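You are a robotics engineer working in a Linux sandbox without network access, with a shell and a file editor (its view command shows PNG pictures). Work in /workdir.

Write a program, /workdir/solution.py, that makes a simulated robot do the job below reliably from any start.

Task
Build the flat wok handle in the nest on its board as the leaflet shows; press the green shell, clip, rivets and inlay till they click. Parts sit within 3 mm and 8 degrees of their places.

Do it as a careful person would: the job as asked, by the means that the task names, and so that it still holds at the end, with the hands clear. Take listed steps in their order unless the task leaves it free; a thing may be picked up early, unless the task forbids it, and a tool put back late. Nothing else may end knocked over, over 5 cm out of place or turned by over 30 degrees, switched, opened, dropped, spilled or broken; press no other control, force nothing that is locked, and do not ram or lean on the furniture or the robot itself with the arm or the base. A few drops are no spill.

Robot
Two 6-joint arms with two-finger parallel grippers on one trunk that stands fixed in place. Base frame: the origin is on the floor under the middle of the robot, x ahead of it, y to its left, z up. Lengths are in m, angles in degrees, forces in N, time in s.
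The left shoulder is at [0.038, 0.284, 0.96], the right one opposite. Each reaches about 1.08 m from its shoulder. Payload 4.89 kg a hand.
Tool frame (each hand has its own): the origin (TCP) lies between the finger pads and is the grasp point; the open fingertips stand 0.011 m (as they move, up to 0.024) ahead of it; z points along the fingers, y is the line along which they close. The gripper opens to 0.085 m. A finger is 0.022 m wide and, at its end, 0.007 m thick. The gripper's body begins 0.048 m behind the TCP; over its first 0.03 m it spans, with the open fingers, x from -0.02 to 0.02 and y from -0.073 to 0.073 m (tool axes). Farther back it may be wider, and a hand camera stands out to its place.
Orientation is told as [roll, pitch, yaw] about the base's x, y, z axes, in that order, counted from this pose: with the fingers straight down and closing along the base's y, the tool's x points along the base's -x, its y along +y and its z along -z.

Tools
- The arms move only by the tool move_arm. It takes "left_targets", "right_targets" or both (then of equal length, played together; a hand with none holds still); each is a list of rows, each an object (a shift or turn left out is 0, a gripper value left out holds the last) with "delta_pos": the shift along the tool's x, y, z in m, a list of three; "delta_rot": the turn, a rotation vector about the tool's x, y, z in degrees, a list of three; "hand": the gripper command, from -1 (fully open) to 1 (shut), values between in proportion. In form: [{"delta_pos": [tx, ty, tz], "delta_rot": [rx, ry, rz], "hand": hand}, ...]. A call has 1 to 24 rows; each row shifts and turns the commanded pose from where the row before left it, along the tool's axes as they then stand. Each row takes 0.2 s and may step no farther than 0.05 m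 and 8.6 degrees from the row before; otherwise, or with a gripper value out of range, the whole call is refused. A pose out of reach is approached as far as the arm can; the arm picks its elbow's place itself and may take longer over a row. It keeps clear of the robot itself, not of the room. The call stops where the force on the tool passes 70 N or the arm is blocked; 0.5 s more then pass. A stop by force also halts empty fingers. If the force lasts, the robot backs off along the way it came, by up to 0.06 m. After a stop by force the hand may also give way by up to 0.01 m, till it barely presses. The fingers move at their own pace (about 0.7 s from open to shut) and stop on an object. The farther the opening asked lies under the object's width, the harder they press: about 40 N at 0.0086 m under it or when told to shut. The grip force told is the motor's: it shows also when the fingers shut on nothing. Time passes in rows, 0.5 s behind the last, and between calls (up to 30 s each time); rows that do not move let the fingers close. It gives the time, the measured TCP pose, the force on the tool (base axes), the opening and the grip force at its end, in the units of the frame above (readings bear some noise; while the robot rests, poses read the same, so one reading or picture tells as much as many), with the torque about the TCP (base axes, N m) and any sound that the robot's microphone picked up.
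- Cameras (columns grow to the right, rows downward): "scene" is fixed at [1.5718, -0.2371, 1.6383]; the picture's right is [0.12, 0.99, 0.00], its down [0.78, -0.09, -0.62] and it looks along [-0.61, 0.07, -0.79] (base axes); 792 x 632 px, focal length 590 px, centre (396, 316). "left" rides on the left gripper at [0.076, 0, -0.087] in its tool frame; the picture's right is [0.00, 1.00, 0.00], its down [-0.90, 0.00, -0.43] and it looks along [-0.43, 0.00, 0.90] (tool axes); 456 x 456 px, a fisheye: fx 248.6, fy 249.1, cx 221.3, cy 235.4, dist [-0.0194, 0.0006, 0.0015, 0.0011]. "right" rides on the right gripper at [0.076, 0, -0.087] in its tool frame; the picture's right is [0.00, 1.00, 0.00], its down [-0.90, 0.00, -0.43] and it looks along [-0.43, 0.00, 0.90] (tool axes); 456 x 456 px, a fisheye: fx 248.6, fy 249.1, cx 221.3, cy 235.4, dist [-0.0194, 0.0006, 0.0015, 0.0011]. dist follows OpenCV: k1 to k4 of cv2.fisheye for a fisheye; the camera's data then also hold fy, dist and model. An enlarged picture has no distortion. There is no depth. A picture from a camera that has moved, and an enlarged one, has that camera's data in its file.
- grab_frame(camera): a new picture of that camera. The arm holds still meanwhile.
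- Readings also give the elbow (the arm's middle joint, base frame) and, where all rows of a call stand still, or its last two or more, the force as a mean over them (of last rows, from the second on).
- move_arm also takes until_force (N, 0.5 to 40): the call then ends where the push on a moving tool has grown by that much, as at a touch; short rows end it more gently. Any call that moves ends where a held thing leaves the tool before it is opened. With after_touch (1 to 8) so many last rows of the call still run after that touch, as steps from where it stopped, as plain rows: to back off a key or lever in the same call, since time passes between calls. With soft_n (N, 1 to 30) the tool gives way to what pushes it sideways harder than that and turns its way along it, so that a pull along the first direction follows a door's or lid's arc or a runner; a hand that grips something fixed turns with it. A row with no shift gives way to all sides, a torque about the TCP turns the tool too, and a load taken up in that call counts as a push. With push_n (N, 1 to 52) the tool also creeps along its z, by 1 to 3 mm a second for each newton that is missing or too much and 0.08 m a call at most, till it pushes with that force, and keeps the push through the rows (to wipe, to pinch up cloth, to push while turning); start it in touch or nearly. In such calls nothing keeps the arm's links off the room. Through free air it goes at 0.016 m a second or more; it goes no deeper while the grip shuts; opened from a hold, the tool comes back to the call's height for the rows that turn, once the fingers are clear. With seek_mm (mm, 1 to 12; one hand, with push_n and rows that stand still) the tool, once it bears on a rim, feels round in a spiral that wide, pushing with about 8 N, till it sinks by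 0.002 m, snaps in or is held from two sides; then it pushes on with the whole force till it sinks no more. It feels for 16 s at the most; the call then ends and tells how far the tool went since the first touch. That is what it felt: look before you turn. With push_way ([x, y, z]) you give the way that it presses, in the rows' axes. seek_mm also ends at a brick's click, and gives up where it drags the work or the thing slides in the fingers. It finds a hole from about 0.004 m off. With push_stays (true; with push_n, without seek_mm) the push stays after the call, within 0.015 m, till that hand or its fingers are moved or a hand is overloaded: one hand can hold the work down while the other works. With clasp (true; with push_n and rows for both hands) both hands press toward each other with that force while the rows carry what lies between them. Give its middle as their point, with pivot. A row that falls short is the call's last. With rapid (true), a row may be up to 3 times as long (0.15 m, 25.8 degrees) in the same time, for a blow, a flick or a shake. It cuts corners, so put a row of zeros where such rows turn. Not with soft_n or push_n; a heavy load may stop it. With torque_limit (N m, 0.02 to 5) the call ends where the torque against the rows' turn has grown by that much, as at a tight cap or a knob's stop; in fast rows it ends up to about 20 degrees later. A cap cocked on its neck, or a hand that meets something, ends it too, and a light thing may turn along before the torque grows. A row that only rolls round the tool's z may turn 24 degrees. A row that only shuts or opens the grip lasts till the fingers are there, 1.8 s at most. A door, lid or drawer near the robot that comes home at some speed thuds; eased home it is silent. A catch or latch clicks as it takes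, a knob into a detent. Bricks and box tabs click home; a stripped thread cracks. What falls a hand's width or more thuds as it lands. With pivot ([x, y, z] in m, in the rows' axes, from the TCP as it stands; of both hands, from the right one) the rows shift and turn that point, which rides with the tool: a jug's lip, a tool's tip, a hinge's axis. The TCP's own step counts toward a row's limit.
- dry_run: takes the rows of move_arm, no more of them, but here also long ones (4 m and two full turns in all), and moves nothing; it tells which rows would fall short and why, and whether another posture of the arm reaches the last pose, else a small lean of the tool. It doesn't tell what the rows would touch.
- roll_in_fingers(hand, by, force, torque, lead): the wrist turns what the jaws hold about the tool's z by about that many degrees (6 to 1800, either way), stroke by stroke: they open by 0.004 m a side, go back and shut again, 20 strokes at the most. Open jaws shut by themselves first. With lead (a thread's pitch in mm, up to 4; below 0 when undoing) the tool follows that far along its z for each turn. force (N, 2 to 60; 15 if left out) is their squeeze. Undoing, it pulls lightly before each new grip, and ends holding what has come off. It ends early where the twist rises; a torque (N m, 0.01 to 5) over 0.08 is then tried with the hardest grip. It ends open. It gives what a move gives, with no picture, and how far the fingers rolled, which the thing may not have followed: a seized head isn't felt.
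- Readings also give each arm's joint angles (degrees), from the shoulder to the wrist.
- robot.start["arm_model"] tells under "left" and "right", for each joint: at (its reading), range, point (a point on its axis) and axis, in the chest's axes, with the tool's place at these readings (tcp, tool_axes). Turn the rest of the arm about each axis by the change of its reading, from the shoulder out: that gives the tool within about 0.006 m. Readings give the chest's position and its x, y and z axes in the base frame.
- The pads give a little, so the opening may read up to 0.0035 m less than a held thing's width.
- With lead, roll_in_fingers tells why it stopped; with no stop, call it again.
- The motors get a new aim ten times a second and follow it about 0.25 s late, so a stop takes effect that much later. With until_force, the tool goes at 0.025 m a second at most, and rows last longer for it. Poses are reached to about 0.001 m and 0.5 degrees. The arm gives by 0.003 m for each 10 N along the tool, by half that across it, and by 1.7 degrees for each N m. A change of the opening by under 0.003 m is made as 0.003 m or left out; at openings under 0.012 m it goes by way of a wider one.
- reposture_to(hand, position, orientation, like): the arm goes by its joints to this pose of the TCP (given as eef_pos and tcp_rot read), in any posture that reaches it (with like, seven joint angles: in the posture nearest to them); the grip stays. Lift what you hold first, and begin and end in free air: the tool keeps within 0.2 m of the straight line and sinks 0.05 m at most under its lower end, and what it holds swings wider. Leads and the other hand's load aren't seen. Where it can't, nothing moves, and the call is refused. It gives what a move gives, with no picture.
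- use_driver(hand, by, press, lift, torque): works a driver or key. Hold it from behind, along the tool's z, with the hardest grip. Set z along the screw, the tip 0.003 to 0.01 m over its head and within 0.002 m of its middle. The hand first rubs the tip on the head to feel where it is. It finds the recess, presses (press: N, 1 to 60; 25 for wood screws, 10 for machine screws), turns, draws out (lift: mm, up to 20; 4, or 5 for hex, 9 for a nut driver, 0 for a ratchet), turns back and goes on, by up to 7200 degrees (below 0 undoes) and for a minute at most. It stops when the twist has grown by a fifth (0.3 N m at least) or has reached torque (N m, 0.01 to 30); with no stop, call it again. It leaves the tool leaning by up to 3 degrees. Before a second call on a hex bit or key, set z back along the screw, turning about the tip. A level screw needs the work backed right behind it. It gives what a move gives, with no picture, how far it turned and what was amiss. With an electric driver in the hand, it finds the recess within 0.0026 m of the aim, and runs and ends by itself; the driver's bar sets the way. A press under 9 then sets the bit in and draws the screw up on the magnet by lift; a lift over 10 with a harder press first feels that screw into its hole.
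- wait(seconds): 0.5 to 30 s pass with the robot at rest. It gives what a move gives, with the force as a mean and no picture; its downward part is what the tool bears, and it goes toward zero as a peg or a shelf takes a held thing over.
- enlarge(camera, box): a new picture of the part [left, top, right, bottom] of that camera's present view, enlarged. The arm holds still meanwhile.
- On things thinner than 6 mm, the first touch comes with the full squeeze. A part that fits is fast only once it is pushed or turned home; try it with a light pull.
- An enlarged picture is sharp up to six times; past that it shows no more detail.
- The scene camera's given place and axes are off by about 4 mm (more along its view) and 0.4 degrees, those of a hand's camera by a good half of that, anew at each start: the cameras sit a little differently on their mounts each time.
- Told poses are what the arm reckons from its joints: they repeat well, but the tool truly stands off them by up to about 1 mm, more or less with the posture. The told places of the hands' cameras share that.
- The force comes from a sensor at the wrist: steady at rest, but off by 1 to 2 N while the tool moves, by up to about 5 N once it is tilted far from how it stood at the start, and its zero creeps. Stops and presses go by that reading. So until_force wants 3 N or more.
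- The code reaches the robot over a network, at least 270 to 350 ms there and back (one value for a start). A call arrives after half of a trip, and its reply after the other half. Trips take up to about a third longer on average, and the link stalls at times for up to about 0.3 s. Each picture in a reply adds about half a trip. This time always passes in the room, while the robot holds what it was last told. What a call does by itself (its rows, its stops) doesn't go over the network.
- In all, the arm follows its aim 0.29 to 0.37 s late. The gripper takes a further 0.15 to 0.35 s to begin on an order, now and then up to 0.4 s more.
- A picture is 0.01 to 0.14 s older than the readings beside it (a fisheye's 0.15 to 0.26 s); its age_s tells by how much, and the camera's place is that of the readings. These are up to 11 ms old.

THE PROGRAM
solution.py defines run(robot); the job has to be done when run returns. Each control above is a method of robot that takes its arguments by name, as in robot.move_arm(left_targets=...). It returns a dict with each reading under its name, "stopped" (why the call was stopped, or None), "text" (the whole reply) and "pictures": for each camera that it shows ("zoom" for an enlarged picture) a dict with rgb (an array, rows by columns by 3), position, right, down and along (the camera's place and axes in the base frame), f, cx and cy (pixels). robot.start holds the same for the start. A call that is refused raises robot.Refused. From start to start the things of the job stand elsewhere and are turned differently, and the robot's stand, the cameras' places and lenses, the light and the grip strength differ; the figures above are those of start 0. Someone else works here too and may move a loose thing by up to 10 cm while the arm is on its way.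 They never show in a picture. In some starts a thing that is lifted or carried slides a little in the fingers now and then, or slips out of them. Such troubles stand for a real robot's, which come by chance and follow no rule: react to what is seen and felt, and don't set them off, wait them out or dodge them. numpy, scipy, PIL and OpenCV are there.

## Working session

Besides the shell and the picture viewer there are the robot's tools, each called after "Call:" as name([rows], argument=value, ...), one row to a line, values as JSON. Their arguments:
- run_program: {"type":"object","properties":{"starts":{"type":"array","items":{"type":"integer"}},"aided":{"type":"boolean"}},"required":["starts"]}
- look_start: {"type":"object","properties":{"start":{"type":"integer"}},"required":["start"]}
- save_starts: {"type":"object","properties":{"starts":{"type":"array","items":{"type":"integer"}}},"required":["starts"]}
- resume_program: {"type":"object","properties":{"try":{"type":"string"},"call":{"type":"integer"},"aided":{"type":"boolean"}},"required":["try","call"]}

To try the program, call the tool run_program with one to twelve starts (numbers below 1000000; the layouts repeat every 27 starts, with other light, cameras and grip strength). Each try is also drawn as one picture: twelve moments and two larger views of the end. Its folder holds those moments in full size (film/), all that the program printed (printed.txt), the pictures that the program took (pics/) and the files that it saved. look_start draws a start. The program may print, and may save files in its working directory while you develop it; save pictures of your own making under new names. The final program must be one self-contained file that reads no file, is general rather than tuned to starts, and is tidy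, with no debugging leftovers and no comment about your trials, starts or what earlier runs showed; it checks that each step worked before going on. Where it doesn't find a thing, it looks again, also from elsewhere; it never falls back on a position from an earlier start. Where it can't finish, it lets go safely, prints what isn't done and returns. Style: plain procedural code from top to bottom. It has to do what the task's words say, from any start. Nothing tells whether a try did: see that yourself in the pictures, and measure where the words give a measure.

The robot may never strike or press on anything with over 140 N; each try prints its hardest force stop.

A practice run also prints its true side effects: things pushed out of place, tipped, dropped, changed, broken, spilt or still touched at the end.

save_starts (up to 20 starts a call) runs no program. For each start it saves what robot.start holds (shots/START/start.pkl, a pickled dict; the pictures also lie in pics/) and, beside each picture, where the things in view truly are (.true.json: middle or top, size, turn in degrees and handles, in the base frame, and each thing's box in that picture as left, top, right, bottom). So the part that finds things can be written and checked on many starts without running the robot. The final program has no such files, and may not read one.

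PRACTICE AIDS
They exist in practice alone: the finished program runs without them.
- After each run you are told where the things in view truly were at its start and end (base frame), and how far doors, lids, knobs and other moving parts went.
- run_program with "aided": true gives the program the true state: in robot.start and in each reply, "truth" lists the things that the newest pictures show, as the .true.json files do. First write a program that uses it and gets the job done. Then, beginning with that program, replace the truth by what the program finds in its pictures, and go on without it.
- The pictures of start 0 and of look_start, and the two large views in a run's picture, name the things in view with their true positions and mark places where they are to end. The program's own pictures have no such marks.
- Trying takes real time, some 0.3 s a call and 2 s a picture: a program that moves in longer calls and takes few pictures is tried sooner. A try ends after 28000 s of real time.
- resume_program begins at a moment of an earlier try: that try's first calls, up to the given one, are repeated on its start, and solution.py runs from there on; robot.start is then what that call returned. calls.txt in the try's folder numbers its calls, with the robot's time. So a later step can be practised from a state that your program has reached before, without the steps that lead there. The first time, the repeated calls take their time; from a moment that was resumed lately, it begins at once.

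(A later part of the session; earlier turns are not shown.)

Call:
run_program(starts=[328,329,330,331,332,333,334,335,336])

```text
start 328: the program ran to its end; ended at 1123 s after 547 calls; force stops 0; side effects: none; picture: runs/031_start328/film.png
truly, at the start (base frame, m): bracket tang middle [0.75, 0.064, 0.772], turned -45.0 degrees; white heat block middle [0.626, -0.049, 0.765], turned 72.0 degrees; balance block middle [0.92, -0.025, 0.763], turned 3.0 degrees; brass hole liner middle [0.737, 0.135, 0.769], turned -86.0 degrees; green upper shell middle [0.877, -0.07, 0.767], turned -45.0 degrees; steel neck clip middle [0.588, 0.099, 0.764], turned 78.0 degrees; black push rivet middle [0.702, 0.104, 0.765], turned -142.0 degrees; black push rivet middle [0.499, 0.165, 0.755], turned -94.0 degrees; red grip inlay middle [0.573, 0.05, 0.771], turned -45.0 degrees; wok handle middle [0.673, 0.447, 0.759], turned -39.0 degrees; black lower shell middle [0.803, -0.145, 0.766], turned -45.0 degrees; speckled wok middle [0.876, 0.308, 0.794], turned -29.0 degrees; screwdriver middle [0.858, 0.332, 0.773], turned 51.0 degrees; handle parts board middle [0.746, -0.024, 0.759], turned -45.0 degrees; ring-handled wok middle [0.635, 0.658, 0.825], turned -23.0 degrees; speckled riveted wok middle [0.651, 0.648, 0.806], turned -21.0 degrees
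truly, at the end (base frame, m): bracket tang middle [0.757, -0.101, 0.776], turned -41.0 degrees; white heat block middle [0.767, -0.109, 0.772], turned -41.0 degrees; balance block middle [0.808, -0.15, 0.77], turned -44.0 degrees; brass hole liner middle [0.851, -0.191, 0.773], turned 170.0 degrees; green upper shell middle [0.803, -0.145, 0.776], turned -44.0 degrees; steel neck clip middle [0.748, -0.091, 0.774], turned -44.0 degrees; black push rivet middle [0.757, -0.1, 0.782], turned -72.0 degrees; black push rivet middle [0.776, -0.118, 0.782], turned 117.0 degrees; red grip inlay middle [0.812, -0.154, 0.786], turned 135.0 degrees; wok handle middle [0.673, 0.447, 0.759], turned -39.0 degrees; ring-handled wok middle [0.635, 0.658, 0.825], turned -23.0 degrees; speckled riveted wok middle [0.651, 0.648, 0.806], turned -21.0 degrees
truly, parts that move: tie rod end cap slides from 0 (shut) to 80 (open) mm: -0 at the start, -0 to -0 on the way, -0 at the end
The bracket tang: it slipped out of the fingers.
The white heat block: it slipped out of the fingers.
The balance block: it slipped out of the fingers.
The balance block: there is no way to grip it.
The green upper shell: it slipped out of the fingers.
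The steel neck clip: it slipped out of the fingers.
The first rivet: it slipped out of the fingers.
The second rivet: it slipped out of the fingers.
The red grip inlay: it slipped out of the fingers.
done 9

start 329: the program ran to its end; ended at 1447 s after 712 calls; force stops 0; side effects: fh stud1 on the floor; picture: runs/031_start329/film.png
truly, at the start (base frame, m): bracket tang middle [0.72, -0.001, 0.772], turned 31.0 degrees; white heat block middle [0.559, 0.019, 0.761], turned -113.0 degrees; balance block middle [0.617, 0.063, 0.765], turned 162.0 degrees; brass hole liner middle [0.907, -0.075, 0.769], turned -46.0 degrees; green upper shell middle [0.994, -0.208, 0.767], turned 125.0 degrees; steel neck clip middle [0.834, -0.079, 0.764], turned -77.0 degrees; black push rivet middle [0.896, -0.044, 0.765], turned 46.0 degrees; black push rivet middle [0.737, -0.142, 0.765], turned 82.0 degrees; red grip inlay middle [0.643, -0.021, 0.771], turned -45.0 degrees; wok handle middle [0.744, 0.377, 0.759], turned -39.0 degrees
truly, at the end (base frame, m): bracket tang middle [0.828, -0.17, 0.776], turned -45.0 degrees; white heat block middle [0.837, -0.179, 0.772], turned 135.0 degrees; balance block middle [0.878, -0.22, 0.77], turned -45.0 degrees; brass hole liner middle [0.92, -0.261, 0.773], turned -61.0 degrees; green upper shell middle [0.873, -0.215, 0.776], turned -45.0 degrees; steel neck clip middle [0.818, -0.161, 0.774], turned -45.0 degrees; black push rivet middle [0.828, -0.17, 0.782], turned 126.0 degrees; red grip inlay middle [0.643, -0.021, 0.771], turned -45.0 degrees
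truly, parts that move: tie rod end cap slides from 0 (shut) to 80 (open) mm: -0 at the start, -0 to -0 on the way, -0 at the end
The white heat block: it is no longer where it was seen.
The white heat block: it slipped out of the fingers.
The balance block: it slipped out of the fingers.
The green upper shell: it slipped out of the fingers.
The steel neck clip: it slipped out of the fingers.
The second rivet: it slipped out of the fingers.
The second rivet: it was not found.
The second rivet: it was not found.
The second rivet: it was not found.
Stopped: the second rivet could not be fitted. Not done: second rivet, red grip inlay.
done 7

start 330: the program ran to its end; ended at 998 s after 506 calls; force stops 0; side effects: none; picture: runs/031_start330/film.png
truly, at the start (base frame, m): bracket tang middle [0.789, 0.092, 0.772], turned 53.0 degrees; white heat block middle [0.485, 0.143, 0.761], turned -72.0 degrees; balance block middle [0.701, -0.047, 0.766], turned 117.0 degrees; brass hole liner middle [0.705, 0.19, 0.769], turned 27.0 degrees; green upper shell middle [0.877, 0.0, 0.767], turned -45.0 degrees; steel neck clip middle [0.626, 0.246, 0.764], turned 39.0 degrees; black push rivet middle [0.672, 0.247, 0.765], turned -14.0 degrees; black push rivet middle [0.873, 0.062, 0.765], turned 78.0 degrees; red grip inlay middle [0.573, 0.12, 0.771], turned -45.0 degrees; black lower shell middle [0.803, -0.074, 0.766], turned -45.0 degrees; handle parts board middle [0.746, 0.046, 0.759], turned -45.0 degrees; wok handle middle [0.673, 0.518, 0.759], turned -39.0 degrees
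truly, at the end (base frame, m): bracket tang middle [0.759, -0.031, 0.776], turned -44.0 degrees; white heat block middle [0.768, -0.04, 0.772], turned -44.0 degrees; balance block middle [0.809, -0.081, 0.77], turned -45.0 degrees; brass hole liner middle [0.85, -0.123, 0.773], turned 125.0 degrees; green upper shell middle [0.803, -0.076, 0.776], turned -45.0 degrees; steel neck clip middle [0.749, -0.022, 0.774], turned -45.0 degrees; black push rivet middle [0.758, -0.031, 0.782], turned -128.0 degrees; black push rivet middle [0.776, -0.049, 0.782], turned 69.0 degrees; red grip inlay middle [0.812, -0.085, 0.786], turned 134.0 degrees; wok handle middle [0.673, 0.518, 0.759], turned -39.0 degrees
truly, parts that move: tie rod end cap slides from 0 (shut) to 80 (open) mm: -0 at the start, -0 to -0 on the way, -0 at the end
The white heat block: it slipped out of the fingers.
The green upper shell: it slipped out of the fingers.
The steel neck clip: it slipped out of the fingers.
The first rivet: it slipped out of the fingers.
The second rivet: it slipped out of the fingers.
The red grip inlay: it slipped out of the fingers.
done 9

start 331: the program ran to its end; ended at 1299 s after 641 calls; force stops 0; side effects: none; picture: runs/031_start331/film.png
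truly, at the start (base frame, m): bracket tang middle [0.79, 0.007, 0.772], turned -56.0 degrees; white heat block middle [0.72, 0.201, 0.765], turned -60.0 degrees; balance block middle [0.654, 0.181, 0.762], turned -135.0 degrees; brass hole liner middle [0.871, -0.061, 0.769], turned -17.0 degrees; green upper shell middle [0.948, -0.071, 0.767], turned -45.0 degrees; steel neck clip middle [0.884, 0.042, 0.764], turned 8.0 degrees; black push rivet middle [0.762, -0.036, 0.765], turned 125.0 degrees; black push rivet middle [0.689, 0.064, 0.765], turned 88.0 degrees; red grip inlay middle [0.643, 0.049, 0.771], turned -45.0 degrees; wok handle middle [0.744, 0.447, 0.759], turned -39.0 degrees; black lower shell middle [0.873, -0.145, 0.766], turned -45.0 degrees; handle parts board middle [0.817, -0.025, 0.759], turned -45.0 degrees
truly, at the end (base frame, m): bracket tang middle [0.83, -0.099, 0.776], turned -46.0 degrees; white heat block middle [0.839, -0.108, 0.772], turned 134.0 degrees; balance block middle [0.88, -0.148, 0.77], turned 135.0 degrees; brass hole liner middle [0.922, -0.19, 0.773], turned -44.0 degrees; green upper shell middle [0.874, -0.144, 0.776], turned -45.0 degrees; steel neck clip middle [0.82, -0.089, 0.774], turned -45.0 degrees; black push rivet middle [0.848, -0.117, 0.782], turned 165.0 degrees; black push rivet middle [0.829, -0.099, 0.782], turned 78.0 degrees; red grip inlay middle [0.884, -0.153, 0.786], turned -45.0 degrees
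truly, parts that move: tie rod end cap slides from 0 (shut) to 80 (open) mm: -0 at the start, -0 to -0 on the way, -0 at the end
The bracket tang: it slipped out of the fingers.
The brass hole liner: it slipped out of the fingers.
The green upper shell: it slipped out of the fingers.
The steel neck clip: it slipped out of the fingers.
The first rivet: it slipped out of the fingers.
The second rivet: it slipped out of the fingers.
The red grip inlay: it slipped out of the fingers.
done 9

start 332: the program ran to its end; ended at 1518 s after 771 calls; force stops 0; side effects: none; picture: runs/031_start332/film.png
truly, at the start (base frame, m): bracket tang middle [0.715, 0.074, 0.772], turned 139.0 degrees; white heat block middle [0.677, -0.103, 0.765], turned -2.0 degrees; balance block middle [0.643, 0.054, 0.766], turned -120.0 degrees; brass hole liner middle [0.784, -0.039, 0.769], turned 70.0 degrees; green upper shell middle [0.877, -0.071, 0.767], turned -45.0 degrees; steel neck clip middle [0.902, -0.168, 0.764], turned 55.0 degrees; black push rivet middle [0.506, 0.115, 0.755], turned 116.0 degrees; black push rivet middle [0.683, 0.037, 0.765], turned 146.0 degrees; red grip inlay middle [0.573, 0.049, 0.771], turned -45.0 degrees; wok handle middle [0.673, 0.447, 0.759], turned -39.0 degrees; black lower shell middle [0.803, -0.145, 0.766], turned -45.0 degrees; handle parts board middle [0.746, -0.025, 0.759], turned -45.0 degrees; speckled wok middle [0.876, 0.308, 0.794], turned -29.0 degrees; screwdriver middle [0.859, 0.332, 0.773], turned 51.0 degrees
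truly, at the end (base frame, m): bracket tang middle [0.759, -0.1, 0.776], turned -46.0 degrees; white heat block middle [0.768, -0.109, 0.772], turned -46.0 degrees; balance block middle [0.809, -0.149, 0.77], turned 134.0 degrees; brass hole liner middle [0.85, -0.192, 0.773], turned 5.0 degrees; green upper shell middle [0.803, -0.145, 0.776], turned -46.0 degrees; steel neck clip middle [0.749, -0.09, 0.774], turned -46.0 degrees; black push rivet middle [0.758, -0.099, 0.782], turned -40.0 degrees; black push rivet middle [1.026, 0.164, 0.756], turned 97.0 degrees; red grip inlay middle [0.573, 0.049, 0.771], turned -45.0 degrees; wok handle middle [0.673, 0.447, 0.759], turned -39.0 degrees; ring-handled wok middle [0.636, 0.658, 0.825], turned -23.0 degrees; speckled riveted wok middle [0.651, 0.648, 0.806], turned -21.0 degrees
truly, parts that move: tie rod end cap slides from 0 (shut) to 80 (open) mm: -0 at the start, -0 to -0 on the way, -0 at the end
The bracket tang: it slipped out of the fingers.
The white heat block: it slipped out of the fingers.
The balance block: it slipped out of the fingers.
The green upper shell: it slipped out of the fingers.
The green upper shell: it slipped out of the fingers.
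The second rivet: it slipped out of the fingers.
The second rivet: it slipped out of the fingers.
The second rivet: it was not found.
The second rivet: it was not found.
The second rivet: it was not found.
Stopped: the second rivet could not be fitted. Not done: second rivet, red grip inlay.
done 7

start 333: the program ran to its end; ended at 1072 s after 519 calls; force stops 0; side effects: none; picture: runs/031_start333/film.png
truly, at the start (base frame, m): bracket tang middle [0.78, 0.075, 0.772], turned 145.0 degrees; white heat block middle [0.605, 0.057, 0.762], turned 48.0 degrees; balance block middle [0.846, -0.065, 0.766], turned -172.0 degrees; brass hole liner middle [0.728, 0.022, 0.769], turned 141.0 degrees; green upper shell middle [0.969, -0.13, 0.767], turned -61.0 degrees; steel neck clip middle [0.714, 0.12, 0.764], turned 7.0 degrees; black push rivet middle [0.663, 0.092, 0.765], turned 120.0 degrees; black push rivet middle [0.78, -0.107, 0.765], turned -174.0 degrees; red grip inlay middle [0.679, 0.014, 0.771], turned -45.0 degrees
truly, at the end (base frame, m): bracket tang middle [0.865, -0.135, 0.776], turned -45.0 degrees; white heat block middle [0.874, -0.144, 0.772], turned -45.0 degrees; brass hole liner middle [0.956, -0.227, 0.773], turned 103.0 degrees; green upper shell middle [0.909, -0.18, 0.776], turned -45.0 degrees; steel neck clip middle [0.855, -0.126, 0.774], turned 135.0 degrees; black push rivet middle [0.864, -0.135, 0.782], turned -141.0 degrees; black push rivet middle [0.882, -0.153, 0.782], turned 146.0 degrees; red grip inlay middle [0.919, -0.189, 0.786], turned -44.0 degrees
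truly, parts that move: tie rod end cap slides from 0 (shut) to 80 (open) mm: -0 at the start, -0 to -0 on the way, -0 at the end
The brass hole liner: it slipped out of the fingers.
The green upper shell: it slipped out of the fingers.
The steel neck clip: it slipped out of the fingers.
The first rivet: it slipped out of the fingers.
The red grip inlay: it slipped out of the fingers.
done 9

start 334: the program ran to its end; ended at 2011 s after 1029 calls; force stops 0; side effects: none; picture: runs/031_start334/film.png
truly, at the start (base frame, m): bracket tang middle [0.643, -0.007, 0.772], turned -57.0 degrees; white heat block middle [0.688, 0.162, 0.765], turned -134.0 degrees; balance block middle [0.64, 0.221, 0.766], turned 34.0 degrees; brass hole liner middle [0.585, 0.031, 0.76], turned -165.0 degrees; green upper shell middle [0.825, 0.054, 0.767], turned -28.0 degrees; steel neck clip middle [0.541, 0.185, 0.764], turned 110.0 degrees; black push rivet middle [0.683, 0.241, 0.765], turned 113.0 degrees; black push rivet middle [0.709, 0.019, 0.765], turned -104.0 degrees; red grip inlay middle [0.573, 0.12, 0.771], turned -45.0 degrees; black lower shell middle [0.803, -0.074, 0.766], turned -45.0 degrees; handle parts board middle [0.746, 0.046, 0.759], turned -45.0 degrees; wok handle middle [0.673, 0.518, 0.759], turned -39.0 degrees; speckled wok middle [0.876, 0.378, 0.794], turned -29.0 degrees
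truly, at the end (base frame, m): bracket tang middle [0.758, -0.029, 0.776], turned -44.0 degrees; white heat block middle [0.767, -0.039, 0.772], turned 136.0 degrees; balance block middle [0.808, -0.08, 0.77], turned -45.0 degrees; brass hole liner middle [0.85, -0.12, 0.773], turned 79.0 degrees; green upper shell middle [0.803, -0.074, 0.776], turned -44.0 degrees; steel neck clip middle [0.748, -0.021, 0.774], turned 136.0 degrees; black push rivet middle [0.757, -0.03, 0.782], turned -25.0 degrees; red grip inlay middle [0.573, 0.12, 0.771], turned -45.0 degrees; wok handle middle [0.673, 0.518, 0.759], turned -39.0 degrees
truly, parts that move: tie rod end cap slides from 0 (shut) to 80 (open) mm: -0 at the start, -0 to -0 on the way, -0 at the end
The bracket tang: it slipped out of the fingers.
The brass hole liner: it slipped out of the fingers.
The green upper shell: it slipped out of the fingers.
The steel neck clip: it slipped out of the fingers.
The first rivet: it slipped out of the fingers.
The first rivet: it was not found.
The first rivet: there is no way to grip it.
The first rivet: there is no way to grip it.
The second rivet: it was not found.
The second rivet: it was not found.
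The second rivet: it was not found.
Stopped: the second rivet could not be fitted. Not done: second rivet, red grip inlay.
done 7

start 335: the program ran to its end; ended at 1537 s after 750 calls; force stops 0; side effects: none; picture: runs/031_start335/film.png
truly, at the start (base frame, m): bracket tang middle [0.757, -0.279, 0.767], turned -45.0 degrees; white heat block middle [0.703, -0.124, 0.765], turned -30.0 degrees; balance block middle [0.6, 0.038, 0.766], turned 1.0 degrees; brass hole liner middle [0.851, -0.06, 0.769], turned -178.0 degrees; green upper shell middle [0.967, -0.194, 0.767], turned 53.0 degrees; steel neck clip middle [0.781, -0.146, 0.764], turned 131.0 degrees; black push rivet middle [0.668, -0.158, 0.765], turned -127.0 degrees; black push rivet middle [0.669, 0.108, 0.765], turned 132.0 degrees; red grip inlay middle [0.608, -0.056, 0.771], turned -45.0 degrees; handle parts board middle [0.781, -0.131, 0.759], turned -45.0 degrees; wok handle middle [0.708, 0.341, 0.759], turned -39.0 degrees; speckled wok middle [0.911, 0.202, 0.794], turned -29.0 degrees; black lower shell middle [0.838, -0.251, 0.766], turned -45.0 degrees; screwdriver middle [0.894, 0.226, 0.773], turned 51.0 degrees
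truly, at the end (base frame, m): bracket tang middle [0.794, -0.206, 0.776], turned -45.0 degrees; white heat block middle [0.803, -0.215, 0.772], turned -45.0 degrees; balance block middle [0.843, -0.255, 0.77], turned -45.0 degrees; brass hole liner middle [0.885, -0.298, 0.773], turned -149.0 degrees; green upper shell middle [0.838, -0.251, 0.776], turned -45.0 degrees; steel neck clip middle [0.784, -0.196, 0.774], turned 135.0 degrees; black push rivet middle [1.003, -0.073, 0.756], turned -17.0 degrees; black push rivet middle [0.793, -0.206, 0.782], turned -46.0 degrees; red grip inlay middle [0.608, -0.056, 0.771], turned -45.0 degrees; ring-handled wok middle [0.671, 0.552, 0.825], turned -23.0 degrees; speckled riveted wok middle [0.686, 0.542, 0.806], turned -21.0 degrees
truly, parts that move: tie rod end cap slides from 0 (shut) to 80 (open) mm: -0 at the start, -0 to -0 on the way, -0 at the end
The bracket tang: it slipped out of the fingers.
The brass hole liner: it slipped out of the fingers.
The green upper shell: it slipped out of the fingers.
The steel neck clip: it slipped out of the fingers.
The first rivet: it slipped out of the fingers.
The second rivet: it slipped out of the fingers.
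The second rivet: there is no way to grip it.
The second rivet: there is no way to grip it.
The second rivet: there is no way to grip it.
The second rivet: there is no way to grip it.
The second rivet: there is no way to grip it.
The second rivet: there is no way to grip it.
The second rivet: there is no way to grip it.
The second rivet: there is no way to grip it.
The second rivet: there is no way to grip it.
The second rivet: there is no way to grip it.
The second rivet: there is no way to grip it.
The second rivet: there is no way to grip it.
The second rivet: there is no way to grip it.
The second rivet: there is no way to grip it.
Stopped: the second rivet could not be fitted. Not done: second rivet, red grip inlay.
done 7

start 336: the program ran to its end; ended at 3088 s after 1668 calls; force stops 0; side effects: none; picture: runs/031_start336/film.png
truly, at the start (base frame, m): bracket tang middle [0.603, -0.076, 0.772], turned -127.0 degrees; white heat block middle [0.554, 0.076, 0.765], turned -122.0 degrees; balance block middle [0.514, 0.161, 0.766], turned -67.0 degrees; brass hole liner middle [0.594, 0.181, 0.769], turned -172.0 degrees; green upper shell middle [0.813, -0.102, 0.767], turned -32.0 degrees; steel neck clip middle [0.447, 0.03, 0.76], turned -135.0 degrees; black push rivet middle [0.634, -0.119, 0.765], turned -42.0 degrees; black push rivet middle [0.706, -0.002, 0.765], turned 55.0 degrees; red grip inlay middle [0.502, 0.049, 0.771], turned -45.0 degrees; black lower shell middle [0.732, -0.145, 0.766], turned -45.0 degrees; handle parts board middle [0.675, -0.025, 0.759], turned -45.0 degrees; wok handle middle [0.602, 0.447, 0.759], turned -39.0 degrees; speckled wok middle [0.805, 0.308, 0.794], turned -29.0 degrees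; flat handle leaflet middle [1.018, -0.365, 0.883], turned -44.0 degrees
truly, at the end (base frame, m): bracket tang middle [0.687, -0.1, 0.776], turned -44.0 degrees; white heat block middle [0.696, -0.11, 0.772], turned 136.0 degrees; balance block middle [0.737, -0.15, 0.77], turned 135.0 degrees; brass hole liner middle [0.78, -0.191, 0.773], turned 51.0 degrees; green upper shell middle [0.732, -0.145, 0.776], turned -44.0 degrees; steel neck clip middle [0.677, -0.091, 0.774], turned -45.0 degrees; black push rivet middle [0.673, -0.084, 0.774], turned 53.0 degrees; black push rivet middle [0.703, 0.001, 0.765], turned 137.0 degrees; red grip inlay middle [0.502, 0.049, 0.771], turned -45.0 degrees; wok handle middle [0.602, 0.447, 0.759], turned -39.0 degrees; ring-handled wok middle [0.565, 0.658, 0.825], turned -23.0 degrees; speckled riveted wok middle [0.581, 0.648, 0.806], turned -21.0 degrees
truly, parts that move: tie rod end cap slides from 0 (shut) to 80 (open) mm: -0 at the start, -0 to -0 on the way, -0 at the end
The white heat block: it slipped out of the fingers.
The green upper shell: it slipped out of the fingers.
The first rivet: it slipped out of the fingers.
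The first rivet: the left hand was stopped on its way.
The first rivet: the left hand was stopped on its way.
The first rivet: the left hand was stopped on its way.
The first rivet: the left hand was stopped on its way.
The first rivet: the left hand was stopped on its way.
The first rivet: the left hand was stopped on its way.
The first rivet: the left hand was stopped on its way.
The first rivet: the left hand was stopped on its way.
The first rivet: the left hand was stopped on its way.
The first rivet: the left hand was stopped on its way.
The first rivet: the left hand was stopped on its way.
The first rivet: the left hand was stopped on its way.
The first rivet: the left hand was stopped on its way.
The first rivet: the left hand was stopped on its way.
Stopped: the first rivet could not be fitted. Not done: first rivet, second rivet, red grip inlay.
done 6
```

```bash
cd /workdir; ls; ls src w; wc -l src/*.py; cat w/lg.sh w/mk.sh; sed -n 55,75p w/dbg.py
```

```text
new
pics
runs
shots
solution.py
src
src_pre_tidy
src_r13
src_r15
src_r18
src_r19
src_r22
src_r25
src_r31
start0
w
src:
a_geom.py
b_models.py
c_fit.py
d_arm.py
e_board.py
f_find.py
g_plan.py
h_work.py

w:
a.png
b.png
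ba.py
ba12.pkl
ba2.py
ba3.py
c.png
c1.py
c2.py
c3.py
c4.py
c5.py
c6.py
cal.pkl
cal2.pkl
collect.py
dbg.py
dl.py
drift.py
e1.py
e2.py
e3.py
e4.py
e5.py
e6.py
e7.py
e8.py
ed.py
env.py
g.py
lg.sh
lib0.py
loads.pkl
loads_r.pkl
logs.pkl
low.txt
m0.png
m18.png
m27.png
m9.png
mk.sh
mock.py
mont.py
o.txt
ortho.py
pm.py
poses.pkl
poses2.pkl
res.json
res.py
res_clip.py
resat.sh
shares.pkl
sheet.py
show.py
sum.sh
t1.py
t10.py
t11.py
t12.py
t13.py
t14.py
t15.py
t16.py
t17.py
t2.py
t20.py
t21.py
t22.py
t23.py
t24.py
t25.py
t26.py
t27.py
t28.py
t29.py
t3.py
t30.py
t31.py
t32.py
t33.py
t34.py
t35.py
t36.py
t37.py
t38.py
t39.py
t4.log
t4.py
t40.py
t41.py
t5.py
t6.log
t6.py
t7.py
t8.py
t9.py
tr.py
truth.txt
v1.py
v2.py
v3.py
v4.py
x1.py
   196 src/a_geom.py
    80 src/b_models.py
   234 src/c_fit.py
   365 src/d_arm.py
   136 src/e_board.py
   288 src/f_find.py
   156 src/g_plan.py
   590 src/h_work.py
  2045 total
#!/bin/bash
# lg.sh RUN from to  (clock range)
f=$(ls -d /workdir/runs/$1*)/log.txt; [ -f $f ] || f=$(ls -d /workdir/runs/$1*)/printed.txt
awk -v a=${2:-0} -v b=${3:-99999} '/^\[/{s=$0; sub(/^\[ */,"",s); split(s,p," "); t=p[1]+0} t>=a && t<=b' $f | sed -E 's/^\[ *([0-9]+) +[0-9]+ +[0-9]+ (v[0-9]+)\]/\1 \2/; s/stopped in row ([0-9]+) \((left|right) hand\): touch; the commanded pose now? */touch/; s/\{.until_force.: [0-9]+\} //; s/ \[\]//; s/-0\.0/0/g; s/ 0\.0/ 0/g' | cut -c1-${W:-170}
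#!/bin/bash
# usage: mk.sh [extra files]
cd /workdir; cat src/[a-z]_*.py "$@" > solution.py; python -c "import ast;ast.parse(open('solution.py').read())"; wc -l solution.py
_wrap('fit_part', lambda r, s, n: _log('DONE', n))
_line_up, _spoilt = line_up, set()
def line_up(place):
    _line_up(place)
    n = STATE['load']['name']
    if INJECT and n in INJECT and n not in _spoilt:
        _spoilt.add(n); _log('INJECT', n); nudge(STATE['load']['hand'], STATE['board'][:3, :3] @ INJECT[n])
INJECT = {}
_wrap('search_heap', lambda r, s, n, v, lo, hi: _log('HEAP', n, [(_f(on_board(middle_of(kind_of(n), T))), '%.0f' % angle_between(T[:3, 2], Z), '%.2f' % c) for T, c in r[:3]]))
_send, _rng, _dropped, DROPS = send, np.random.default_rng(), [], 0.55
def send(hand, rows, **o):
    L = STATE['load']
    if L and not L['lost'] and not o and len(rows) > 2 and _tb.extract_stack()[-3].name == 'travel' and _tb.extract_stack()[-4].name != 'put_back' and _dropped.count(L['name']) < 1 and _rng.random() < DROPS:
        _dropped.append(L['name']); k = int(_rng.integers(0, len(rows) - 1)); _log('DROP', L['name'], k, len(rows))
        STATE['opening'][hand] = min(L['width'] + 8, FULLY_OPEN); rows = rows[:k + 3]
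        rows[k]['hand'] = 1 - 2 * STATE['opening'][hand] / FULLY_OPEN
        r = _send(hand, rows); r['stopped'] = 'dropped on purpose'; L['lost'] = True
        return r
    return _send(hand, rows, **o)
_run = run
def run(robot):
```

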